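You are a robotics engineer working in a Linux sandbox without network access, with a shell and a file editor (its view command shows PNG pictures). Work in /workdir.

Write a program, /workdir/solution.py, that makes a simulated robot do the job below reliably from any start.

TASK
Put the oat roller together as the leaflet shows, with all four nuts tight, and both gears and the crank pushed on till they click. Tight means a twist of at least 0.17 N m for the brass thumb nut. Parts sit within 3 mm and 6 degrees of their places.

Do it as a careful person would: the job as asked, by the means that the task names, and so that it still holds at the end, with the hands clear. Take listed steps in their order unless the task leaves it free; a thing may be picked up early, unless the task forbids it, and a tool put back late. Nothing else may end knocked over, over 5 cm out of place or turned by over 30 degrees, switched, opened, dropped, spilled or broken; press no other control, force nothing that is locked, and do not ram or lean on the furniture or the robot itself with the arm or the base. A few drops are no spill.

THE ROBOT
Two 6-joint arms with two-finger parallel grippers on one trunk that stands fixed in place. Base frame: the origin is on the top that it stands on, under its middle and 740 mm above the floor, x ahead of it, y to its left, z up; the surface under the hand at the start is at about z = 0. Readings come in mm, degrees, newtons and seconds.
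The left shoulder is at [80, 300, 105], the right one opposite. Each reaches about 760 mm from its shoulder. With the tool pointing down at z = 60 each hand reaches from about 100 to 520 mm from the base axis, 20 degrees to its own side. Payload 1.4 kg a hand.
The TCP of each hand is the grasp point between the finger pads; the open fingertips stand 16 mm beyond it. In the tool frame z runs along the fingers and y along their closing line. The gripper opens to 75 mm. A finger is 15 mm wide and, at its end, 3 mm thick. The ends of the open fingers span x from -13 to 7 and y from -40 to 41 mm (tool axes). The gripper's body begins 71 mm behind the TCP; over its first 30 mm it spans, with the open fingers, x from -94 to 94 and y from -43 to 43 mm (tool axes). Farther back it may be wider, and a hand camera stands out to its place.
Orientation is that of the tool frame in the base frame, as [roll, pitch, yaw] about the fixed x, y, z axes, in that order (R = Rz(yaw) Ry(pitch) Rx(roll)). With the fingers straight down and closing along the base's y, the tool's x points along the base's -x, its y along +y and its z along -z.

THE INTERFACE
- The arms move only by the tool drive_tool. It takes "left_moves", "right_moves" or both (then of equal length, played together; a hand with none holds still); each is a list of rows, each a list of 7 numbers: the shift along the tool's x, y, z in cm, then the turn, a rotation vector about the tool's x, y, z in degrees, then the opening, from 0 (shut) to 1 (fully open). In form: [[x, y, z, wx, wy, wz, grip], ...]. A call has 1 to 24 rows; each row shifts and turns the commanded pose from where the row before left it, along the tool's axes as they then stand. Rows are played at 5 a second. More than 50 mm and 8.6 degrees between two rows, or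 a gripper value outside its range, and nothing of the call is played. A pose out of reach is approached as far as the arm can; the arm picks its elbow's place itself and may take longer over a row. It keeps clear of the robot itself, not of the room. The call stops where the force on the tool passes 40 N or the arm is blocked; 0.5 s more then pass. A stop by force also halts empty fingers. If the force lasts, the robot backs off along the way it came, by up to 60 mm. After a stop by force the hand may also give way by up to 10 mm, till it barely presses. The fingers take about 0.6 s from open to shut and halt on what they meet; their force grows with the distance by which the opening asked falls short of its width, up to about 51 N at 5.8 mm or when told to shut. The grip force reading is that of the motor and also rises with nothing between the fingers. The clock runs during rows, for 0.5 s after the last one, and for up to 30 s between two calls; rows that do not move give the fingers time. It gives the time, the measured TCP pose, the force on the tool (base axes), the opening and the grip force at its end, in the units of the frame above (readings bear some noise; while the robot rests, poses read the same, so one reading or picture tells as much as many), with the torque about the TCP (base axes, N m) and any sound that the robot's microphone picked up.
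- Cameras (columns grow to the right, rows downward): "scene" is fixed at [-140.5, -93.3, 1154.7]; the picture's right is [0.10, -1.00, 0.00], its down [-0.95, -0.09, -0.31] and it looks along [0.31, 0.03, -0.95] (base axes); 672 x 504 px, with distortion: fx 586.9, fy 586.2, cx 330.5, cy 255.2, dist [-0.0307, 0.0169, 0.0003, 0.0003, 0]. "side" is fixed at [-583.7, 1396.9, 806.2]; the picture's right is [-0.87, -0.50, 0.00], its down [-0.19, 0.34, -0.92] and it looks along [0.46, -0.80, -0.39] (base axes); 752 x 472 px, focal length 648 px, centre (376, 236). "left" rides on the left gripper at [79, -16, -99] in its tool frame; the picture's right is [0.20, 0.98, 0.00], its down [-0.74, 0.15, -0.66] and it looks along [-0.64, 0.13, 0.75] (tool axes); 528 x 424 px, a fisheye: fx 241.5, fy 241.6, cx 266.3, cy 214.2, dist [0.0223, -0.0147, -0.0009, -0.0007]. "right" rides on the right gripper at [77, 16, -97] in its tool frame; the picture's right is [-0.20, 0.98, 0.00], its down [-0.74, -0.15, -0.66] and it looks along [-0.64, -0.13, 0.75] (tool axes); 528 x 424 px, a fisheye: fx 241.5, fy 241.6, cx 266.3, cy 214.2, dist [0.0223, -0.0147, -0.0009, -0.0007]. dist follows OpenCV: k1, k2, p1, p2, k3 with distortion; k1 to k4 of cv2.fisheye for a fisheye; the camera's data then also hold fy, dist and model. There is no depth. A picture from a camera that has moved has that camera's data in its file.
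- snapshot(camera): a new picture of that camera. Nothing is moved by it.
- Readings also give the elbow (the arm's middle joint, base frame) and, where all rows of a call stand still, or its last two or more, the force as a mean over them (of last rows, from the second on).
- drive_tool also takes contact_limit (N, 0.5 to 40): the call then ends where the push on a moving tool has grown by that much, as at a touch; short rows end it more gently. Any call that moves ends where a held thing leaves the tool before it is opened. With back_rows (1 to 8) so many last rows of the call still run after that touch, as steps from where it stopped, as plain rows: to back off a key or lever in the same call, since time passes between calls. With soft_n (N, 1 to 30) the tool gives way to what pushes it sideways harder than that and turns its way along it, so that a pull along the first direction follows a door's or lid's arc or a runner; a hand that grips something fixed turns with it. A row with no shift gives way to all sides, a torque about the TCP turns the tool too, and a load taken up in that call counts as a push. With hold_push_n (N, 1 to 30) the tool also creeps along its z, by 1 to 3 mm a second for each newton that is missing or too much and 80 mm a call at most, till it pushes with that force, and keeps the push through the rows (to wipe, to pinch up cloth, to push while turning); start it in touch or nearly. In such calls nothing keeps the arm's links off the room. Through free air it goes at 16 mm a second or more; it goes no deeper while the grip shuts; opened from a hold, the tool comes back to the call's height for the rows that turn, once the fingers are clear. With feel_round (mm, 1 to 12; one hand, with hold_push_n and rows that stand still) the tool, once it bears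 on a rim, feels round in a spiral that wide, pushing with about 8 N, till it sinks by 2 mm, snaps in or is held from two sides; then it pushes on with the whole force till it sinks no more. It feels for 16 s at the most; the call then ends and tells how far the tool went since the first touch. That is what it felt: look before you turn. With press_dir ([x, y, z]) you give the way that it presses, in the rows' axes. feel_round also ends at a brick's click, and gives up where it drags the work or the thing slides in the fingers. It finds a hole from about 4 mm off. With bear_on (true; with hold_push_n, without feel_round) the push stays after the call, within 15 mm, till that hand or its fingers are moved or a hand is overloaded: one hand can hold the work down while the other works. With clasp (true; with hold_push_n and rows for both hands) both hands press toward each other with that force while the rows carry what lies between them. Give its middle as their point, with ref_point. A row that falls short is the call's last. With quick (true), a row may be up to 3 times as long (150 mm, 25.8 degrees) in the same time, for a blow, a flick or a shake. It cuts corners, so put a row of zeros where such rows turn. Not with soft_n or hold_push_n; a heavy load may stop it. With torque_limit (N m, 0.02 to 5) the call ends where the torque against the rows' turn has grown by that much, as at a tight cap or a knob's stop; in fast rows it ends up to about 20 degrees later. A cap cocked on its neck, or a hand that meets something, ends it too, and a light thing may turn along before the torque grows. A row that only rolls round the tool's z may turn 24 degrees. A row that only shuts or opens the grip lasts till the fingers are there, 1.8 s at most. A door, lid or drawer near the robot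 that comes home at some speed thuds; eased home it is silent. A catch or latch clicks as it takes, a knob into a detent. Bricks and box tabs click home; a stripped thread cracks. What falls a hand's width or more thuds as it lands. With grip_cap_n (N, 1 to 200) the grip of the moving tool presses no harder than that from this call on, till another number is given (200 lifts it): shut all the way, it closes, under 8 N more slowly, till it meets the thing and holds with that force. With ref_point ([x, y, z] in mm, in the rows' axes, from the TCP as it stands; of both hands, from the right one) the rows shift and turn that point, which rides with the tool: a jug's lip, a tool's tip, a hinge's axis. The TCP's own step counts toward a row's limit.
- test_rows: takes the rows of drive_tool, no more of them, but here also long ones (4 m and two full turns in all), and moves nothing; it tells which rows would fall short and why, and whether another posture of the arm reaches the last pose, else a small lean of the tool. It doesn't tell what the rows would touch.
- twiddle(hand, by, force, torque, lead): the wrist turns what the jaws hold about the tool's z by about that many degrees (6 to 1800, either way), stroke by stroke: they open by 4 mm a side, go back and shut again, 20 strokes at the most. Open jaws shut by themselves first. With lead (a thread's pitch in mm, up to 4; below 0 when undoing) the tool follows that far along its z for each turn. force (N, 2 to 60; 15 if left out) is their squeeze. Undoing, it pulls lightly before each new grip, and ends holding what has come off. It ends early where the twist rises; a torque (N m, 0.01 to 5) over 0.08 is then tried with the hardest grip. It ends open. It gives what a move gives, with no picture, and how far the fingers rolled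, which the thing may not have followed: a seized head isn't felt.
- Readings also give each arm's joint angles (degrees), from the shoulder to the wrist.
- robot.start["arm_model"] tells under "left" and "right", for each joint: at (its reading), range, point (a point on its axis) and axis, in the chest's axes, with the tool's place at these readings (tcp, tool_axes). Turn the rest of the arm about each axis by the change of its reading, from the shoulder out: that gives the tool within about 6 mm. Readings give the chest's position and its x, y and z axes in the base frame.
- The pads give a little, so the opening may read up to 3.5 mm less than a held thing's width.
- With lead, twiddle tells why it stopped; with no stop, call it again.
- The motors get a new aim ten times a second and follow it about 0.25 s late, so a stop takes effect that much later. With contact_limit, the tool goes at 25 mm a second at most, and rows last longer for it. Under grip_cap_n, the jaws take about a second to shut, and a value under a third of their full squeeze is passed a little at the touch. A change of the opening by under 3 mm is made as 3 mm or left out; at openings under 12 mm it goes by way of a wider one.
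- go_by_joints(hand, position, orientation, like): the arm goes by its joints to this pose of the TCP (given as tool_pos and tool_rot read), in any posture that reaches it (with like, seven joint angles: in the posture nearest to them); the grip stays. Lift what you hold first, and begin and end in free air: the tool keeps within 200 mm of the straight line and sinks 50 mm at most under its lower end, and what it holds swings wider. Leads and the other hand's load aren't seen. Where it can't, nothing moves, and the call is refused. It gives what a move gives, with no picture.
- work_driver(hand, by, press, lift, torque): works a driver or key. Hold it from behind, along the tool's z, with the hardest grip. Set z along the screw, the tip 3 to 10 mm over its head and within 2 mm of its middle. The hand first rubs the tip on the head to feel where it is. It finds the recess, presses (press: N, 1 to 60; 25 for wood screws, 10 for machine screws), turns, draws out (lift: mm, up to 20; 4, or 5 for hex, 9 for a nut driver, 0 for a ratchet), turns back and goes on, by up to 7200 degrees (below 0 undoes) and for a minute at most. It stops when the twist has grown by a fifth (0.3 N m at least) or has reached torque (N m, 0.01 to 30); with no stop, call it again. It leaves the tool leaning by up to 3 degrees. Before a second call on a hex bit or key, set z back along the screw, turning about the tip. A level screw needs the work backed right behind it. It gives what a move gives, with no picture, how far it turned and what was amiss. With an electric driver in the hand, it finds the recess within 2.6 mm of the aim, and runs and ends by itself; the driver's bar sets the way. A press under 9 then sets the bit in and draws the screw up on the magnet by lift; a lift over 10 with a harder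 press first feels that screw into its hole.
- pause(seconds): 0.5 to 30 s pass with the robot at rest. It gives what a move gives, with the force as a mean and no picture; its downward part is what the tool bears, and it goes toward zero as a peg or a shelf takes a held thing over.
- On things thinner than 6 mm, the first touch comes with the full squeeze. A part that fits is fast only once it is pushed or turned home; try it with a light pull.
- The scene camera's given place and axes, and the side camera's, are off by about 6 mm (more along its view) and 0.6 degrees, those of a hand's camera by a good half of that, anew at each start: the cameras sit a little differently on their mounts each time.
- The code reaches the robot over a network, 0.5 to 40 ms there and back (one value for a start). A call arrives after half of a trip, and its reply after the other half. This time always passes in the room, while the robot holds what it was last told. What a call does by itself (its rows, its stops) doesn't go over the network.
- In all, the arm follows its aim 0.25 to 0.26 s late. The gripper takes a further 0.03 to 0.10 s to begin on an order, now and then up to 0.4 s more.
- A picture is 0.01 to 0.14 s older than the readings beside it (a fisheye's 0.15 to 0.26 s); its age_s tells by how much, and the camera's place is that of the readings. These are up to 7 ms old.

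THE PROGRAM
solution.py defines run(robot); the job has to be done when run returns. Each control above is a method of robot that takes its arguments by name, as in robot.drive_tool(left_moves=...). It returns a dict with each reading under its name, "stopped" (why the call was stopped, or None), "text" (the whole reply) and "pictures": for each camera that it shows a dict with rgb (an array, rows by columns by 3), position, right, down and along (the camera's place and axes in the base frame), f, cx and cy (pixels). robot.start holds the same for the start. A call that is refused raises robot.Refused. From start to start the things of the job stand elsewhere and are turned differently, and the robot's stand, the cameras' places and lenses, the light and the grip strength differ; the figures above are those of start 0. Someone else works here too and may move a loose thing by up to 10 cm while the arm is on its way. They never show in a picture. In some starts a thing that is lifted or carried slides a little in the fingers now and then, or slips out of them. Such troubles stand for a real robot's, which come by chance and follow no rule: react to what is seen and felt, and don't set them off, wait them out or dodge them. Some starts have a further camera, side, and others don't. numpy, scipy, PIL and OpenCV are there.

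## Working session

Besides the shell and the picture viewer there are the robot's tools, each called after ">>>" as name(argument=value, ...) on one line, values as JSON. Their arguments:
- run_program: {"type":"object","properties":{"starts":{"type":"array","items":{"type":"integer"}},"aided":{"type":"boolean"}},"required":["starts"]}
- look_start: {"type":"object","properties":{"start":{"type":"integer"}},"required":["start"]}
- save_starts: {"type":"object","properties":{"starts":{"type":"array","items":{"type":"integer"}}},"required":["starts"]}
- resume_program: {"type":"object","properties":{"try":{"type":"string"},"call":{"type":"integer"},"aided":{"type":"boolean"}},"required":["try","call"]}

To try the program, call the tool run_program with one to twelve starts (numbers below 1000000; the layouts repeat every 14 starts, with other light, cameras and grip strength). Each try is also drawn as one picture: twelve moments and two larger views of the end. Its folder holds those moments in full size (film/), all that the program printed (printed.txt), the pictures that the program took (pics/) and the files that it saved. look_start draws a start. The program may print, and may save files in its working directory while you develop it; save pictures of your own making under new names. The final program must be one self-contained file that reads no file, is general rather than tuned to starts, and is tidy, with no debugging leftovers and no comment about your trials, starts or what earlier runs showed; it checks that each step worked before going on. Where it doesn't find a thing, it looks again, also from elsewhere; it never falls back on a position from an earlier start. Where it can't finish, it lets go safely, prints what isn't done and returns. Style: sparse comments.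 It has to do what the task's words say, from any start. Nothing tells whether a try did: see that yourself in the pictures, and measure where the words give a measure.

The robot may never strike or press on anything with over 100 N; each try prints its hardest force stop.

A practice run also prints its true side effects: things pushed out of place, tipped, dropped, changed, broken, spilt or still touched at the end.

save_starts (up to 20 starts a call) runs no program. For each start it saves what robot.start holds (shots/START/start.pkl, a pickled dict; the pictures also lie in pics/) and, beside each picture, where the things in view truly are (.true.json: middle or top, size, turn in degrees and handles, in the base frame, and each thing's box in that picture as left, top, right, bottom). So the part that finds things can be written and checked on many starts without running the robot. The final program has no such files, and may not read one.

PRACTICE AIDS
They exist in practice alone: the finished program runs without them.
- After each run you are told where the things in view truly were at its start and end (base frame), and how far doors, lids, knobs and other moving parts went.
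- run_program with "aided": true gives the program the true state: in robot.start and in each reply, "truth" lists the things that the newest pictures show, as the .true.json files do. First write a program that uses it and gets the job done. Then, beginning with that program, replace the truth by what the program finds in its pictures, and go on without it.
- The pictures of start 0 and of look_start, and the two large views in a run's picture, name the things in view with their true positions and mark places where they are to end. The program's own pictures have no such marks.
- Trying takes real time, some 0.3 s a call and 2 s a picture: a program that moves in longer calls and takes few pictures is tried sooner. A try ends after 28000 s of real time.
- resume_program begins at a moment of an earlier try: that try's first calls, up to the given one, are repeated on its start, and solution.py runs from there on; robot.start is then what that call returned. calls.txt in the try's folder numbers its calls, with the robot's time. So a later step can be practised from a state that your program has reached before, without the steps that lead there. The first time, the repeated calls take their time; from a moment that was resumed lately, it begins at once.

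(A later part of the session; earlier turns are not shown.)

```bash
cd /workdir; cat src/h_marm.py src/g_plan.py
```

```text
# ---------------------------------------------------------------- moving an arm

UP = np.array([0.0, 0.0, 1.0])
STIFFNESS = np.array([300, 440, 400, 11, 14.5, 11]) * np.pi / 180


class Trouble(Exception):
    """A step did not work; it may be tried again."""


class Arm(ArmModel):
    """`aim` is the commanded pose as far as it is known, `target` the readings it should lead to."""

    def __init__(self, robot, world, side):
        super().__init__(world, side)
        self.robot, self.clicked, self.hold, self.place = robot, False, None, None
        self.read(robot.start)
        self.target, self.aim, self.grip = self.q, self.chain.forward(self.q), self.opening
        self.push = None

    def read(self, reply):
        R = Rotation.from_euler('xyz', reply[self.side + '_tool_rot'], degrees=True).as_matrix()
        self.q = self.chain.inverse(pose(R, reply[self.side + '_tool_pos']))[0]
        self.opening, self.squeeze = reply[self.side + '_opening'], reply[self.side + '_finger_force']
        self.force = np.array(reply.get(self.side + '_mean force', reply[self.side + '_force']), float)
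        self.torque = np.array(reply[self.side + '_wrist_torque'], float)
        self.stopped = reply.get('stopped')
        self.clicked |= any(sound in line for line in reply.get('text', '').split('\n') if 'heard' in line for sound in ('snap', 'click'))
        self.note(reply)  #D

    @property
    def held(self):
        return next((t for t in self.world.things if t.parent is self), None)

    def give(self, q, push=None):
        """How far the soft joints must be aimed beyond q to carry the load and put a (point, force) on it."""
        loads = [push] if push else []
        if self.held and self.load:
            loads.append((apply(self.held.rel, self.held.shape.middle), self.load * UP))
        return sum((self.chain.effort(q, *load) for load in loads), np.zeros(np.shape(q))) / STIFFNESS

    def resync(self):
        self.target, self.push = self.q, None
        self.aim = self.chain.forward(self.q + self.give(self.q))

    def play(self, aims, grips, **options):
        rows, stride = [], 3 if options.get('quick') else 1
        for B, grip in zip(aims, grips):
            d, a = gap(self.aim, B)
            count, A = int(max(d / 48, a / 8.3) / stride) + 1, self.aim
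            for k in range(count):
                C = blend(A, B, (k + 1) / count)
                step, self.aim = twist_of(inv(self.aim) @ C), C
                rows.append([*map(float, step[3:] / 10), *map(float, np.degrees(step[:3])), min(grip, 75) / 75])
        self.grip = grips[-1]
        calls = -(-len(rows) // 24)
        for k in range(calls):
            part = rows[k * len(rows) // calls:(k + 1) * len(rows) // calls]
            reply = self.robot.drive_tool(**{self.side + '_moves': part}, **options)
            self.read(reply)
            if self.held and self.load and self.opening < max(self.hold.width - 6, 0.8):
                self.lose()
            if self.stopped or 'out of reach' in reply['text']:
                self.stopped = self.stopped or 'out of reach'
                self.resync()
                return False
        return True

    def lose(self):
        thing, self.load = self.held, 0.0
        self.world.put_on_table(thing, moved(thing.pose, -thing.middle[2] * UP), 30, 30)
        thing.lost = True
        self.resync()
        raise Trouble('the %s slipped out of the fingers' % thing.kind)

    def follow(self, way, pace=35, trust=0.5, push=None, grip=None, rest=2, **options):
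        """Goes through joint waypoints; in free air, `trust` of the remaining error is learnt."""
        way = [self.target, *way]
        Q = np.vstack([np.linspace(a, b, int(np.abs(a - b).max()) + 2) for a, b in zip(way, way[1:])])
        share = np.linspace(0, 1, len(Q))[:, None]
        Q = Q + share * self.give(Q, push) + (1 - share) * self.give(Q, self.push)
        T = self.chain.forward(Q)
        turns = np.degrees(np.linalg.norm(log_rot(np.swapaxes(T[:-1, :3, :3], 1, 2) @ T[1:, :3, :3]), axis=1))
        time = np.cumsum(np.r_[0, np.maximum(np.linalg.norm(np.diff(T[:, :3, 3], axis=0), axis=1) / pace,
                                             turns / (20 if options.get('quick') else min(7.5, pace / 2))) + 1e-9])
        count = int(time[-1] + 1 + 1.2 * (time[-1] > 1))
        speed = np.minimum(np.minimum(np.arange(count), np.arange(count)[::-1]) + 1, 2.0)
        at = np.cumsum(speed) / speed.sum() * time[-1]
        aims = self.chain.forward(np.stack([np.interp(at, time, joint) for joint in Q.T], -1))
        aims = [*aims, *[aims[-1]] * rest]
        self.target, self.push = way[-1], push
        if not self.play(aims, [self.grip if grip is None else grip] * len(aims), **options):
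            return False
        self.aim = blend(self.aim, self.chain.forward(self.q + self.give(self.q, push)), trust)
        return True

    def line(self, T, pace=12, **options):
        A = self.tool_at(self.target)
        count = int(max(gap(A, T)) / 5) + 1
        Q, margin = self.joints_for(np.array([blend(A, T, (k + 1) / count) for k in range(count)]))
        if margin.min() < -3:
            raise Trouble('a pose is out of reach')
        return self.follow(np.clip(Q, Q_LOW - 1, Q_HIGH + 1), pace, **options)

    def retreat(self, distance=36):
        """Draws the hand back along its fingers, as far as the joints allow."""
        ways = [self.pose @ shift(z=-distance * k) for k in (1, 0.8, 0.6)] + [moved(self.pose, distance * k * UP) for k in (0.7, 0.4)]
        for T in ways:
            if self.joints_for(T)[1] > -2.5:
                return self.line(T, 8)

    def settle(self, T, point, free=UP, within=0.35):
        """Brings a point of the tool frame to where T has it; along `free` a larger error is let pass."""
        for _ in range(5):
            error = apply(self.pose, point) - apply(T, point)
            if np.linalg.norm(error - 0.65 * free * (error @ free)) < within and gap(self.pose, T)[1] < 0.5:
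                break
            self.line(T, trust=0.6)
        log('settle', np.round(error, 2))  #D

    def travel(self, q, grip=None):
        self.grip = max(self.grip, grip or 0)
        way = Room(self).route(self.target, q)
        if way is None:
            raise Trouble('no clear way for the %s arm' % self.side)
        if not self.follow(way[1:], 32 if self.held else 42, grip=grip):
            raise Trouble('the %s arm was stopped on its way: %s' % (self.side, self.stopped))

    def fingers(self, opening, **options):
        return self.play([self.aim] * 2, [opening] * 2, **options)

    def picture(self):
        self.forget_play(np.exp(-np.abs(self.q - self.seen_at).max() / 15))
        self.seen_at = self.q
        return self.robot.snapshot(camera=self.side)['pictures'][self.side]

    def look(self, view=None, skip=None):
        self.view, things = view or View(self.picture()), [t for t in self.world.things if t is not skip]
        before = self.camera  #D
        for _ in range(1 if self.settled else 2):
            tracks = self.world.observe(self, self.view, things, self.held is None and self.opening > 12)
            self.looks += sum(t.quality > 0.5 for t in tracks) > 2
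        self.drawn(tracks, before)  #D


# ---------------------------------------------------------------- keeping clear

def beads(a, b, radius, count):
    return np.c_[np.linspace(a, b, count), np.full(count, radius)]


LINK_BALLS = ((1, beads((0, 0, 130), (0, 0, 225), 38, 3)), (2, beads((0, 0, 0), (-50, 0, 10), 52, 2)),
              (2, beads((-60, 0, 50), (-60, 0, 245), 38, 6)), (3, beads((0, 0, 0), (0, 0, 74), 42, 3)),
              (3, beads((-55, 0, 74), (-55, 0, 74), 42, 1)))
FIXED_BALLS = np.vstack([beads((0, 0, 5), (0, 0, 25), 48, 2), beads((0, 0, 65), (0, 0, 65), 38, 1),
                         beads((0, 0, 75), (-165, 0, 600), 28, 22), beads((-70, 0, 560), (-110, 0, 780), 80, 4)]
                        + [beads((60, y, 10), (75, y, 110), 52, 4) for y in (-300, 300)])
PARKED = (-28, 70, 84, 90, 0)
FOOT_PLATES = np.array([(x, s * y, 4) for s in (-1, 1) for x in range(22, 103, 8) for y in range(200, 401, 8)], float)


def arm_balls(arm, q, hand=True):
    """Centres (..., n, 3) and radii (n) of the spheres round an arm and what it holds."""
    F = arm.links(q, False)
    sets = [(F[k], balls) for k, balls in LINK_BALLS]
    if hand:
        tool = F[5] @ shift(*TCP_FROM_WRIST)
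        sets.append((tool, hand_shape(5 * int(np.ceil(arm.grip / 5)), arm.chain.sign).balls))
        sets += [(tool @ t.rel, t.shape.balls) for t in arm.world.things if t.parent is arm]
    return np.concatenate([apply(T, b[:, :3]) for T, b in sets], -2), np.concatenate([b[:, 3] for _, b in sets])


def hand_room(shape, T, P):
    """The least room (mm) between the hand at T and the table or some points; its body counts as nearer than its fingers."""
    P, heights = apply(inv(T), P), apply(T, shape.hull)[:, 2] - 4 * (shape.hull[:, 2] < -20)
    return (shape.depth(P[shape.near(P, 14)]) - 4 * (np.arange(len(shape.solids)) >= 6)).min(initial=min(heights.min(), 12))


class Room:
    """Everything that one arm must keep clear of. `extra` holds (shape, pose) pairs that are not there yet."""

    def __init__(self, arm, skip=(), extra=(), alone=False, slack=0.0):
        self.arm, self.slack, world = arm, slack, arm.world
        solids = [(t.shape, t.pose) for t in world.things if t not in skip and not t.lost and t.parent is not arm]
        P = np.vstack([FOOT_PLATES] + [apply(T, shape.skin[0]) for shape, T in solids + list(extra)])
        P = P[P[:, 2] > 2]
        self.points = P[np.argsort(P[:, 1])]
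        self.columns, self.tree = self.points.T.copy(), cKDTree(self.points, balanced_tree=False)
        others = [] if alone else [np.column_stack(arm_balls(h, h.q)) for h in world.hands if h is not arm]
        self.balls = np.vstack([FIXED_BALLS] + [b + [0, 0, 0, 12] for b in others])
        self.wall = next((inv(t.pose)[0] for t in world.of('leaflet') if not t.lost), np.zeros(4))

    def wall_gaps(self, P):
        """How far points are from the wall behind the leaflet, and from what stands out of it higher up."""
        return np.interp(P[..., 2], (200, 340), (218, 150)) - P @ self.wall[:3] - self.wall[3]

    def ball_gaps(self, q):
        return self.gaps_round(*arm_balls(self.arm, q))

    def gaps_round(self, C, r):
        d = np.minimum(C[..., 2], self.wall_gaps(C))
        for group, reach in ((r > 25, 75), (r <= 25, 45)):
            d[..., group] = np.minimum(d[..., group], self.tree.query(C[..., group, :], distance_upper_bound=reach)[0])
        flat = C.reshape(-1, 3)
        near = self.balls[cKDTree(flat, balanced_tree=False).query(self.balls[:, :3], distance_upper_bound=160)[0] < self.balls[:, 3] + r.max() + 20]
        if len(near):
            d = np.minimum(d, (cdist(flat, near[:, :3]) - near[:, 3]).min(1).reshape(d.shape))
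        for k in range(4):
            d[..., 13:] = np.minimum(d[..., 13:], np.linalg.norm(C[..., 13:, :] - C[..., k, None, :], axis=-1) - r[k] - 8)
        return np.minimum(d - r, 20)

    def hand_gap(self, T, opening):
        shape = hand_shape(round(opening), self.arm.chain.sign)
        corners = apply(T, shape.hull)
        low, high = corners.min(0) - 14, corners.max(0) + 14
        x, _, z = strip = self.columns[:, slice(*np.searchsorted(self.columns[1], (low[1], high[1])))]
        return min(hand_room(shape, T, strip.T[(x > low[0]) & (x < high[0]) & (z > low[2])]), self.wall_gaps(corners).min())

    def crowding(self, poses, opening):
        """A cost for passing through these tool poses; infinite if something is in the way."""
        room, least = 12.0, 1 - self.slack
        for T in poses:
            room = min(room, self.hand_gap(T, opening))
            if room < least:
                return np.inf
        C, r = arm_balls(self.arm, self.arm.joints_for(poses, False)[0], False)
        room, covers = min(room, self.gaps_round(C, r).min()), hand_shape(round(opening), self.arm.chain.sign).balls
        for T, links in zip(poses, C):
            balls = np.vstack([self.balls, np.c_[links[:4], r[:4]]])
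            room = min(room, (cdist(balls[:, :3], apply(T, covers[:, :3])) - balls[:, 3:] - covers[:, 3]).min())
        return 4 / (max(room, 1) + 1) - 0.3 + max(1 - room, 0) if room >= least else np.inf

    def best(self, paths, costs, opening, patience=60):
        """Of some paths (n, k, 4, 4) of the tool, the cheapest one that can be followed: (cost, index)."""
        costs = costs + strain(self.arm, paths, self.slack).max(1)
        found = (np.inf, None)
        for i in np.argsort(costs)[:patience]:
            if costs[i] >= found[0] - 0.1:
                break
            cost = costs[i] + self.crowding(paths[i], opening)
            if cost < found[0]:
                found = (cost, i)
        return found

    def raised(self, q, lift, pull):
        """The posture q with the wrist lifted and drawn toward a middle distance."""
        foot = self.arm.chain.foot
        w = self.arm.chain.frames(q)[3][:3, 3] - foot
        r = w[0] * np.cos(np.radians(q[0])) + w[1] * np.sin(np.radians(self.arm.chain.sign * q[0])) - 20
        w = np.array([max(r + pull * (210 - r), 40), w[2] + lift])
        d, fore = np.clip(np.linalg.norm(w), 150, 505), np.hypot(*FORE)
        elbow = np.arccos((d * d - UPPER ** 2 - fore ** 2) / (2 * UPPER * fore))
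        shoulder = np.degrees(np.arctan2(*w) - np.arctan2(fore * np.sin(elbow), UPPER + fore * np.cos(elbow)))
        elbow = np.degrees(elbow) + STRAIGHT
        return np.clip([q[0], shoulder, elbow, q[1:4].sum() - shoulder - elbow, q[4], q[5]], Q_LOW + 4, Q_HIGH - 4)

    def route(self, a, b):
        """Joint waypoints from a to b that keep clear, or None."""
        ends = self.ball_gaps(np.array([a, b]))
        places = arm_balls(self.arm, np.array([a, b]))[0]

        def shortfall(Q, margin):
            C, r = arm_balls(self.arm, Q)
            need = [gaps - 2 + 0.2 * np.maximum(np.linalg.norm(C - c, axis=-1) - 45, 0) for gaps, c in zip(ends, places)]
            return np.max(np.minimum(np.minimum(*need), margin) - self.gaps_round(C, r))

        def clear(p, q, margin):
            key = frozenset((p.tobytes(), q.tobytes())), margin
            if key not in tried:
                Q = np.linspace(p, q, int(span(p, q) / 14) + 2)
                tried[key] = all(shortfall(part, margin) <= 0 for part in (Q[2::5], Q) if len(part))
            return tried[key]

        def span(p, q):
            return np.abs(p - q) @ [6.5, 6, 5, 3.5, 2.5, 1.8]

        def length(way):
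            return sum(map(span, way, way[1:]))

        def exits(q, margin):
            T = self.arm.chain.forward(q)
            asides = [T @ shift(z=-50)] + [moved(T, rz(a)[:3, :3] @ (45, 0, 15)) for a in range(0, 360, 45)]
            steps = [[q, p] for p, room in zip(*self.arm.chain.inverse(np.array(asides))) if room > 2]
            found = []
            for way in [[q]] + steps:
                if len(found) < 10 and clear(q, way[-1], margin):
                    lifted = [self.raised(way[-1], lift, pull) for lift in (40, 90, 150, 230) for pull in (0, 0.35, 1)]
                    found += [way] + [way + [p] for p in lifted if clear(way[-1], p, margin)]
            folded = (way + [np.r_[way[-1][0], PARKED]] for way in found)
            return found + list(islice((way for way in folded if clear(*way[-2:], margin)), 1))

        def explore(trees, margin, count):
            for k in range(count):
                own, other = trees[k % 2], trees[1 - k % 2]
                way, size = own[-1 - int(rng.random() ** 2 * len(own))], rng.random() ** 2
                q = way[-1] + size * (rng.random(6) * (other[0][0] - way[-1]) + rng.normal(size=6) * [20, 8, 8, 30, 30, 30])
                q = self.raised(q, size * rng.uniform(0, 150), size * rng.random())
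                if clear(way[-1], q, margin):
                    own.append(way + [q])
                    for mate in sorted(other, key=lambda w: span(w[-1], q))[:2]:
                        if clear(q, mate[-1], margin):
                            return (way + [q] + mate[::-1])[::1 - 2 * (k % 2)]
            return None

        def shortened(way, margin):
            if len(way) < 3:
                return way
            reach = next(k for k in range(len(way) - 1, 0, -1) if k == 1 or clear(way[0], way[k], margin))
            return way[:1] + shortened(way[reach:], margin)

        tried, rng = {}, self.arm.world.rng
        for margin, count in ((16, 250), (6, 1500)):
            if clear(a, b, margin):
                return np.array([a, b])
            trees = exits(a, margin), exits(b, margin)
            ways = sorted((p + q[::-1] for p, q in product(*trees)), key=length)
            if all(trees):
                ways = ways[:60] + ways[60::3] + [trees[0][-1] + trees[1][-1][::-1]]
                way = next((way for way in ways if all(clear(p, q, margin) for p, q in zip(way, way[1:]))), None)
                way = way or explore(trees, margin, count)
                if way:
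                    return np.array(shortened(way, margin))
        return None


def strain(arm, poses, slack=0.0):
    """A cost for tool poses near the joints' limits; infinite beyond them."""
    margin = arm.joints_for(poses, False)[1]
    return np.where(margin > 3 - slack, 8 / np.maximum(margin, 2.5), np.inf)


# ---------------------------------------------------------------- ways to hold things

class Grip:
    def __init__(self, tool, centre, width, cost):
        self.tool, self.centre, self.width, self.cost = tool, np.array(centre, float), width, cost

    def opening(self, spare):
        return max(self.width + 2 * spare, 13)


def grips(centre, closing, width, leans, depth, cost=0.0, flips=(0, 180)):
    """Grips from above (along the thing's -z), the contact `depth` beyond the TCP."""
    anchor = pose(np.array([np.cross(closing, (0, 0, -1)), closing, (0, 0, -1)]).T, centre)
    return [Grip(anchor @ rz(flip) @ ry(lean) @ shift(z=-depth), centre, width, cost + (lean / 55) ** 2)
            for flip in flips for lean in leans]


@lru_cache(None)
def grips_of(kind):
    X, Y, leans = (1, 0, 0), (0, 1, 0), (-55, -47, -40, -30, -15, 0, 15, 30, 45)
    out = []
    if kind == 'frame':
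        for y, z in ((-38, 68), (-26, 66), (0, 71), (26, 66), (38, 68)):
            out += grips((0, y, z), X, 15.8, leans, 7.5, abs(y) / 30)
    elif kind == 'box':
        out = grips((0, -70.5, 22), X, 18.8, leans, 7) + grips((0, -74.5, 23), X, 18.8, leans, 9, 0.5)
        for a in (-1, 1):
            out += grips((a * 26.8, 0, 35.5), X, 4.4, leans, 11.5, 0.6)
            for x, flip in ((-1.8, 0), (1.8, 180)):
                out += grips((x, a * 56.2, 36.5), Y, 4.4, (-20,), 12, 1.0, (flip,))
    elif kind in ROLLERS:
        for x, (depth, cost) in product((-8, 0, 8), ((8, 0), (12.5, 0.6))):
            out += grips((x, 0, 0), Y, 31, leans, depth, cost + abs(x) / 30)
        out += grips((0, 0, 12), X, 60, (-15, 0, 15), 12, 0.8) + grips((0, 0, 13.5), X, 60, (-45, -38, -28, 28), 13.5, 1.0)
    elif kind == 'bar':
        for az in range(0, 180, 15):
            out += grips((0, 0, 16.5), rz(az)[:3, 0], 4.8, (-15, 0, 15), 11.8, 0, (0,))
            out += grips((0, 0, 18), rz(az)[:3, 0], 4.8, (-45, -38, -28, 28), 13, 0.2, (0,))
    elif kind == 'nut':
        out = grips((0, 0, 9.5), X, 23.5, leans[3:-1], 10, 0, (0,)) + grips((0, 0, 11), X, 23.5, leans, 13, 0.3, (0,))
    elif kind in ROUND:
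        width = 35 if kind == 'white gear' else 27.5
        out = grips((0, 0, 7.5), X, width, leans[3:-1], 12, 0, (0,)) + grips((0, 0, 9), X, width, leans, 13.5, 0.3, (0,))
    elif kind == 'crank':
        lying = [grips((14, -z, 0), X, 6, leans, 10, z / 50) for z in (24, 32)] + [grips((40, -55, 0), Y, 22, leans, 9, 1)]
        for g, side in product(sum(lying, []), (90, -90)):
            turned = rx(90) if side > 0 else rx(90) @ ry(180) @ shift(-2 * g.centre[0])
            out.append(Grip(turned @ g.tool, apply(turned, g.centre), g.width, g.cost))
    elif kind == 'hopper':
        for k in (-20, 0, 20):
            out += grips((k, 44.5, 71.5), Y, 3, leans, 11.5, abs(k) / 30) + grips((52.5, k, 71.5), X, 3, leans, 11.5, 0.2 + abs(k) / 30)
    elif kind == 'lid':
        for az in range(0, 180, 15):
            out += grips((0, 0, 24), rz(az)[:3, 0], 25, leans, 8, 0, (0,))
    elif kind == 'base':
        for at, az in product(STUDS, range(0, 360, 30)):
            out += grips((*at, 100), rz(az)[:3, 0], 5.8, (-60, -45, -30, -15, 0), 2, 0, (0,))
    own = shape_of(kind).skin[0]

    def clear(grip, opening, margin):
        return hand_shape(round(opening)).clears(apply(inv(grip.tool), own), margin)

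    return [g for g in out if clear(g, g.width + 1.6, 0.1) and (clear(g, g.opening(6), 1) or clear(g, g.opening(3), 1))]


def grips_for(thing):
    """The grips that can be taken on a thing as it lies."""
    return [g for g in grips_of(thing.kind) if (thing.pose @ symmetries(thing.kind) @ g.tool)[:, 2, 2].min() < -0.25]


@lru_cache(None)
def symmetries(kind):
    if kind in ROLLERS:
        return rx(np.arange(0, 360, 10.0))
    return rz(np.arange(0, 360, 15.0 if kind in ROUND else 180.0 if kind in ('bar', 'hopper', 'lid') else 360.0))
```

```bash
cd /workdir; cat src/e_world.py
```

```text
# ---------------------------------------------------------------- what is known: one Kalman filter for arms, cameras and things

def spread(turn_deg, shift_mm):
    return np.r_[np.radians(np.broadcast_to(turn_deg, 3)), np.broadcast_to(shift_mm, 3)].astype(float)


class Thing:
    """A rigid thing; rel is its pose on its parent (a hand, another thing, or the table if None)."""

    def __init__(self, world, kind):
        self.kind, self.shape = kind, shape_of(kind)
        self.at = world.add(np.ones(6))
        self.rel, self.parent = np.eye(4), None
        self.lost, self.match, self.shown, self.sure = True, None, 1.0, 1.0
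        self.stood, self.seat, self.turned, self.clicked, self.done = None, None, 0.0, False, False

    @property
    def pose(self):
        return self.rel if self.parent is None else self.parent.pose @ self.rel

    @property
    def middle(self):
        return apply(self.pose, self.shape.middle)

    def jacobian(self, size):
        J = np.zeros((6, size)) if self.parent is None else adjoint(inv(self.rel)) @ self.parent.jacobian(size)
        J[:, self.at] += np.eye(6)
        return J

    def save(self):
        return self.rel

    def correct(self, saved, dx):
        self.rel = nudge(saved, dx[self.at])


class Track:
    """The edges of one shape that a picture should show."""

    def __init__(self, view, shape, Z, blockers, thing=None):
        self.view, self.thing, self.shape = view, thing, shape
        eye = inv(Z)[:3, 3]
        P = self.shape.edges(eye)
        Pc = apply(Z, P)
        shown = np.flatnonzero(view.inside(Pc, view.lens.project(Pc)))
        for shape, B, swell in [(self.shape, Z, -0.25)] + blockers:
            if len(shown):
                I = inv(B)
                shown = shown[~shape.hides(I[:3, 3], apply(I, Pc[shown]), swell)]
        self.shown = shown
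        self.slop = np.zeros(6)
        if len(shown):
            self.lay(Z)

    def lay(self, Z):
        self.Z = Z
        self.P = self.shape.edges(inv(Z)[:3, 3])[self.shown]
        self.uv, self.n, g, length = self.view.trace(apply(Z, self.P), self.shape.along[self.shown] @ Z[:3, :3].T)
        g = g @ Z[:3, :3]
        self.J = np.c_[np.cross(self.P, g), g]
        self.share = np.minimum(length * self.shape.step / 3, 1)

    def measure(self, Z, reach):
        self.lay(Z)
        self.offset, self.strength = self.view.peaks(self.uv, self.n, reach)

    def normal_equations(self, change, blur):
        offset, w = associate(self.offset, self.strength, self.J @ change, blur)
        self.hit = w * (np.abs(offset - self.J @ change) < 1.0)
        w = w * self.share / (0.3 + 0.4 * blur * blur)
        return self.J.T @ (self.J * w[:, None]), self.J.T @ (w * offset)

    def model_error(self):
        """How far the pose that fits the edges best may be from the true one; toothed rims tell little of their distance."""
        A, sight = adjoint(shift(*self.shape.middle)), np.r_[0, 0, 0, self.shape.middle - inv(self.Z)[:3, 3]]
        toothed = getattr(self.thing, 'kind', None) in ROUND
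        return A @ np.diag(spread(0.12, 0.15) ** 2) @ A.T + toothed * 0.03 ** 2 * np.outer(sight, sight)

    @property
    def quality(self):
        return float(np.minimum(self.hit * 1.6, 1) @ self.share / self.share.sum())

    def slide(self, limit, rng):
        """A sample of the edge points: pixels, doubled normal angles, and how the pixels move with the pose."""
        i = rng.permutation(len(self.P))[:limit]
        J = np.stack([self.view.lens.project(apply(nudge(self.Z, e), self.P[i])) - self.uv[i] for e in np.eye(6) * 1e-3], -1)
        n = self.n[i]
        return self.uv[i], np.c_[n[:, 0] ** 2 - n[:, 1] ** 2, 2 * n[:, 0] * n[:, 1]] * self.share[i, None], J * 1e3


class FingerTrack(Track):
    """The outline of the dark fingers against whatever lies behind them."""

    def __init__(self, view, hand, Z):
        self.view, self.thing, self.shape = view, hand, finger_shape(round(hand.opening, 1))
        self.shown, self.slop = np.arange(len(self.shape.point)), np.zeros(6)
        self.lay(Z)
        eye, d = inv(Z)[:3, 3], unit(self.J[:, 3:])
        a, b = (self.shape.hides(eye, eye + (self.P + k * d - eye) * 3, 0) for k in (0.7, -0.7))
        self.shown = np.flatnonzero((a != b) & (self.uv[:, 1] < 270))
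        self.outward = np.where(a, -1, 1)[self.shown, None, None]
        self.lay(Z)

    def measure(self, Z, reach):
        super().measure(Z, reach)
        n, grey = self.n[:, None], self.view.soft.mean(2)
        inner, outer = (lookup(grey, self.uv[:, None] + self.offset[..., None] * n + k * self.outward * n) for k in (-2, 2))
        self.strength = self.strength * (outer > 1.3 * inner)


def root(S):
    values, vectors = np.linalg.eigh(S)
    return vectors * np.sqrt(np.maximum(values, 0))


def search(parts, rng, count=3000, starts=5):
    """Of unit-normal draws g, the one that best lays edge pixels uv + J g on the edges seen: (score, g)."""
    def score(G, blur):
        total = sum(np.einsum('mni,ni->m', lookup(view.field(blur), uv + (G @ J.reshape(-1, size).T).reshape(len(G), -1, 2)), angle)
                    for view, uv, angle, J in parts)
        return total / weight - 0.003 * np.sum(G * G, 1)

    J = np.concatenate([p[3] for p in parts])
    size, weight = J.shape[2], sum(np.abs(p[2]).sum() for p in parts)
    metric = np.einsum('nij,nik->jk', J, J) / len(J)
    G = rng.normal(size=(count, size)) * 1.3
    G = G[np.argsort(-score(G, 2.5))[:200]]
    found = []
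    while len(G) and len(found) < starts:
        g = G[0]
        G = G[np.einsum('mj,jk,mk->m', G - g, metric, G - g) > 9]
        for pixels, blur in ((2.0, 2.5), (1.2, 1.2), (0.8, 1.2), (0.5, 1.2)):
            tries = g + rng.normal(size=(25 * size, size)) @ root(inv(metric / pixels ** 2 + 4 * np.eye(size))).T
            tries[0] = g
            scores = score(tries, blur)
            g = tries[scores.argmax()]
        found.append((scores.max(), g))
    return max(found, key=lambda f: f[0])


class World:
    def __init__(self):
        self.P = np.zeros((0, 0))
        self.hands, self.eyes = [], []
        self.things = [Thing(self, kind) for kind, count in COUNT.items() for _ in range(count)]
        self.rng = np.random.default_rng(1)

    def add(self, sd):
        start = len(self.P)
        self.P = block_diag(self.P, np.diag(np.square(sd)))
        return slice(start, len(self.P))

    def of(self, *kinds):
        return [t for t in self.things if t.kind in kinds]

    @property
    def known(self):
        return [t for t in self.things if not t.lost]

    def put(self, thing, rel, parent, sd, axes=None):
        """Sets a thing's pose anew; sd is along the axes of the pose `axes` (given in the thing's frame)."""
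        thing.rel, thing.parent, thing.lost = rel, parent, False
        self.P[thing.at, :] = self.P[:, thing.at] = 0
        self.loosen(thing, sd, axes)

    def loosen(self, thing, sd, axes=None):
        A = np.eye(6) if axes is None else adjoint(axes)
        self.P[thing.at, thing.at] += A @ np.diag(np.square(sd)) @ A.T

    def hand_over(self, thing, parent):
        """Lets a thing ride on another parent from now on."""
        J, T = thing.jacobian(len(self.P)), thing.pose
        thing.parent, thing.rel = parent, T if parent is None else inv(parent.pose) @ T
        if parent is not None:
            J = J - adjoint(inv(thing.rel)) @ parent.jacobian(len(self.P))
        self.P[thing.at, :] = J @ self.P
        self.P[:, thing.at] = self.P @ J.T

    def tie(self, thing, eye):
        """Takes in that a thing on the table was placed from one picture, and so shares that camera's error."""
        A, ray = np.zeros((6, 6)), apply(inv(eye.camera), thing.middle)
        for k, error in enumerate(np.eye(6) * 1e-4):
            C = nudge(eye.camera, error)
            way = C[:3, :3] @ ray
            spot = C[:3, 3] + way * (thing.middle[2] - C[2, 3]) / way[2]
            T = shift(*spot) @ rz(yaw_of(C @ inv(eye.camera))) @ shift(*-thing.middle) @ thing.pose
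            A[:, k] = twist_of(inv(thing.pose) @ T) * 1e4
        self.P[thing.at, :] += A @ self.P[eye.at, :]
        self.P[:, thing.at] += self.P[:, eye.at] @ A.T

    def keep(self):
        return [(x, x.save()) for x in self.things + self.eyes]

    def pin(self, thing, rel, sd, axes=None):
        """Takes in that a thing must be at rel on its parent, to within sd."""
        A = np.eye(6) if axes is None else adjoint(axes)
        S = self.P[thing.at, thing.at] + A @ np.diag(np.square(sd)) @ A.T
        gain = self.P[:, thing.at] @ inv(S)
        self.correct(self.keep(), gain @ twist_of(inv(thing.rel) @ rel))
        self.P -= gain @ S @ gain.T

    def put_on_table(self, thing, T, mm, deg):
        deg = 0.01 if thing.kind in ROUND and abs(T[2, 2]) > 0.9 else deg
        self.put(thing, T, None, spread((0.05, 0.05, deg), (mm, mm, 0.08)), pose(T[:3, :3].T, thing.shape.middle))

    def blockers(self, eye, skip):
        I = inv(eye.camera)
        out = [(t.shape, I @ t.pose, 0.6) for t in self.known if t is not skip]
        return out + [(hand_shape(round(h.opening)), I @ h.pose, 0.5 if h is eye else 12) for h in self.hands]

    def tracks(self, view, eye, things):
        I = inv(eye.camera)
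        out = []
        for t in things:
            if not t.lost and t.kind != 'leaflet' and np.linalg.norm(apply(I, t.middle)) < eye.sight:
                track = Track(view, t.shape, I @ t.pose, self.blockers(eye, t), t)
                if len(track.shown) > 10 and track.share.sum() > 8:
                    out.append(track)
        return out

    def linearise(self, eye, tracks):
        size, I = len(self.P), inv(eye.camera)
        Jc = eye.camera_jacobian(size)
        Zs = [I @ t.thing.pose for t in tracks]
        return Zs, np.vstack([t.thing.jacobian(size) - adjoint(inv(Z)) @ Jc for t, Z in zip(tracks, Zs)])

    def solve(self, eye, tracks, state, schedule):
        """Iterated update; state holds the saved estimate and the correction so far."""
        saved, dx = state
        R = block_diag(*[t.model_error() for t in tracks])
        for reach, blur in schedule:
            Zs, A = self.linearise(eye, tracks)
            S = A @ self.P @ A.T + R
            for t, Z in zip(tracks, Zs):
                t.measure(nudge(Z, t.slop), reach)
            y = y0 = A @ dx + np.concatenate([t.slop for t in tracks])
            for _ in range(3):
                H, b = zip(*[t.normal_equations(d, blur) for t, d in zip(tracks, (y - y0).reshape(-1, 6))])
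                H = block_diag(*H)
                gain = inv(np.eye(len(S)) + H @ S)
                u = gain @ (np.concatenate(b) + H @ y0)
                y = S @ u
            dx[:] = self.P @ A.T @ u
            for t, slop in zip(tracks, (R @ u).reshape(-1, 6)):
                t.slop = slop
            self.correct(saved, dx)
        B = self.P @ A.T
        return B @ gain @ H @ B.T

    def correct(self, saved, dx):
        for item, value in saved:
            item.correct(value, dx)

    def seek(self, view, eye, tracks, state, P):
        """A coarse search over what the covariance P leaves open; True if that was more than a pixel or two."""
        A = self.linearise(eye, tracks)[1]
        parts = [t.slide(max(25, 300 // len(tracks)), self.rng) for t in tracks]
        L = root(P)
        J = np.concatenate([p[2] @ a for p, a in zip(parts, np.split(A @ L, len(tracks)))])
        _, sizes, ways = np.linalg.svd(J.reshape(-1, len(L)) / np.sqrt(len(J)), full_matrices=False)
        if sizes[0] < 1.3:
            return False
        ways = ways[:6].T
        _, g = search([(view, np.vstack([p[0] for p in parts]), np.vstack([p[1] for p in parts]), J @ ways)], self.rng)
        state[1][:] += L @ ways @ g
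        self.correct(*state)
        return True

    def observe(self, eye, view, things=None, fingers=False):
        """Updates everything from one picture; each thing's match says how well it showed (None: not in view)."""
        things = self.things if things is None else things
        state = self.keep(), np.zeros(len(self.P))
        own = np.zeros(len(self.P), bool)
        for t in self.things:
            own[t.at] = True
        for t in things:
            t.match = None
        tracks = self.tracks(view, eye, things)
        fixed = [t for t in tracks if t.thing.parent is not eye]
        if fixed:
            P = self.P - self.P[:, own] @ np.linalg.solve(self.P[np.ix_(own, own)] + 1e-10 * np.eye(own.sum()), self.P[own])
            if self.seek(view, eye, fixed, state, P if eye.settled else self.P):
                tracks = self.tracks(view, eye, things)
        sought = False
        for t in tracks:
            at, P = t.thing.at, np.zeros_like(self.P)
            P[at, at] = self.P[at, at]
            if eye.settled or t.thing.parent is eye:
                sought |= self.seek(view, eye, [t], state, P)
        if sought:
            tracks = self.tracks(view, eye, things)
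        extra = [FingerTrack(view, eye, inv(eye.camera) @ eye.pose)] if fingers else []
        if not tracks + extra:
            return []
        wide = [(12, 6), (9, 4), (7, 3)] if not eye.settled else []
        self.solve(eye, tracks + extra, state, wide + [(5, 2), (4, 1.3), (3, 0.9)])
        for t in tracks:
            t.thing.match = t.quality
        good = [t for t in tracks if t.quality > 0.38] + [t for t in extra if t.quality > 0.5]
        if good:
            self.P -= self.solve(eye, good, state, [(3, 0.9), (3, 0.7)])
            self.P = (self.P + self.P.T) / 2
        else:
            self.correct(state[0], 0 * state[1])
        return tracks + extra

    def widen(self, eye, view, thing, spreads, axes):
        """Where a thing showed poorly, seeks it farther and farther off in the same picture."""
        for sd in spreads:
            match, saved, P = thing.match, self.keep(), self.P.copy()
            if match is None or match > 0.62:
                break
            self.loosen(thing, sd, axes)
            self.observe(eye, view, [thing])
            if (thing.match or 0) < max(match + 0.06, 0.47):
                thing.match, self.P = match, P
                self.correct(saved, np.zeros(len(P)))


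class FixedEye:
    sight, q = 3000.0, None

    def __init__(self, world, pic):
        self.camera, self.settled = camera_pose(pic), False
        self.at = world.add(spread(0.6, (5, 5, 12)))
        world.eyes.append(self)

    def camera_at(self, q):
        return self.camera

    def camera_jacobian(self, size):
        J = np.zeros((6, size))
        J[:, self.at] = np.eye(6)
        return J

    def save(self):
        return self.camera

    def correct(self, saved, dx):
        self.camera = nudge(saved, dx[self.at])


class ArmModel:
    """Where an arm truly is for given readings: the errors of its mount, its joints and its camera."""
    CAMERA, STAND, ZERO, SAG, GAIN, PLAY = (slice(6 * i, 6 * i + 6) for i in range(6))
    PLAY_SD = np.array([0.05, 0.05, 0.05, 0.1, 0.1, 0.1])
    MID, USUAL_TORQUES = np.array([0, 10, 100, 60, 90, 0]), np.array([0, 6, 5, 0.3, 0, 0])
    MASSES = ((1, (0, 0, 132), 12), (2, (-50, 0, 120), 10), (3, (-40, 0, 50), 4.5), (4, (0, 0, 30), 4), (5, (14, 0, 71), 6))

    def __init__(self, world, side):
        self.world, self.side, self.chain = world, side, Chain(side)
        self.mount = camera_mount(self.chain.sign)
        self.error = np.zeros(36)
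        self.at = world.add(np.r_[spread(0.3, (2, 2, 5)), spread((0.8, 0.8, 0.01), (8, 8, 4)), 1, 1, 1, 3, 3, 3,
                                  0, 0.08, 0.08, 0.5, 0.7, 0.7, np.full(6, 0.3), self.PLAY_SD])
        self.q = self.seen_at = self.MID
        self.opening, self.load, self.looks = 75.0, 0.0, 0
        world.hands.append(self)
        world.eyes.append(self)

    @property
    def settled(self):
        return self.looks > 1

    def torques(self, q):
        F = self.chain.frames(q)
        masses = [(k, apply(F[k], p), w) for k, p, w in self.MASSES + ((5, TCP_FROM_WRIST, self.load),)]
        out = []
        for j, a in enumerate(self.chain.axes(F)):
            m = sum(w * (p - F[j][..., :3, 3]) for k, p, w in masses if k >= j) / 1000
            out.append(m[..., 0] * a[..., 1] - m[..., 1] * a[..., 0])
        return np.stack(out, -1)

    def stand(self, e):
        foot = shift(*self.chain.foot[:2])
        return nudge(foot, e[self.STAND]) @ inv(foot)

    def joint_error(self, q, e, torques):
        return e[self.ZERO] + e[self.SAG] * torques + e[self.GAIN] * (q - self.MID) / 100 + e[self.PLAY]

    def links(self, q, exact=True):
        torques, stand = self.torques(q) if exact else self.USUAL_TORQUES, self.stand(self.error)
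        return [stand @ F for F in self.chain.frames(q + self.joint_error(q, self.error, torques))]

    def tool_at(self, q):
        return self.links(q)[-1] @ shift(*TCP_FROM_WRIST)

    def joints_for(self, T, exact=True):
        """The readings at which the tool is truly at T, and their least margin to a limit."""
        true, margin = self.chain.inverse(inv(self.stand(self.error)) @ T)
        q = true - self.joint_error(true, self.error, 0)
        q = true - self.joint_error(q, self.error, self.torques(q) if exact else self.USUAL_TORQUES)
        inner = np.minimum(q - Q_LOW, Q_HIGH - q).min(-1)
        return q, np.where(true[..., 2] < STRAIGHT + 0.01, margin, np.minimum(inner, np.minimum(q[..., 2], true[..., 2]) - STRAIGHT - 8))

    @property
    def pose(self):
        key = self.q.tobytes() + self.error.tobytes() + bytes([int(10 * self.load)])
        if self.__dict__.get('key') != key:
            self.key, self.tool, self.slopes = key, self.tool_at(self.q), None
        return self.tool

    @property
    def camera(self):
        return self.pose @ nudge(self.mount, self.error[self.CAMERA])

    def camera_at(self, q):
        return self.tool_at(q) @ nudge(self.mount, self.error[self.CAMERA])

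    @property
    def sight(self):
        return max(520.0, 1.7 * self.camera[2, 3])

    def jacobian(self, size):
        I = inv(self.pose)
        if self.slopes is None:
            torques = self.torques(self.q)
            true, stand = self.q + self.joint_error(self.q, self.error, torques), self.stand(self.error)
            D = I @ stand @ self.chain.forward(true + 1e-3 * np.eye(6))
            J = np.stack([D[:, 2, 1], D[:, 0, 2], D[:, 1, 0], *D[:, :3, 3].T]) * 1e3
            foot = adjoint(I @ stand @ shift(*self.chain.foot[:2]))
            self.slopes = np.hstack([np.zeros((6, 6)), foot, J, J * torques, J * (self.q - self.MID) / 100, J])
        out = np.zeros((6, size))
        out[:, self.at] = self.slopes
        return out

    def camera_jacobian(self, size):
        J = adjoint(inv(self.camera) @ self.pose) @ self.jacobian(size)
        J[:, self.at.start:self.at.start + 6] += np.eye(6)
        return J

    def forget_play(self, keep):
        at, P = slice(self.at.stop - 6, self.at.stop), self.world.P
        self.error[self.PLAY] *= keep
        P[at, :] *= keep
        P[:, at] *= keep
        P[at, at] += np.diag(self.PLAY_SD ** 2 * (1 - keep * keep))

    def save(self):
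        return self.error.copy()

    def correct(self, saved, dx):
        self.error = saved + dx[self.at]
```

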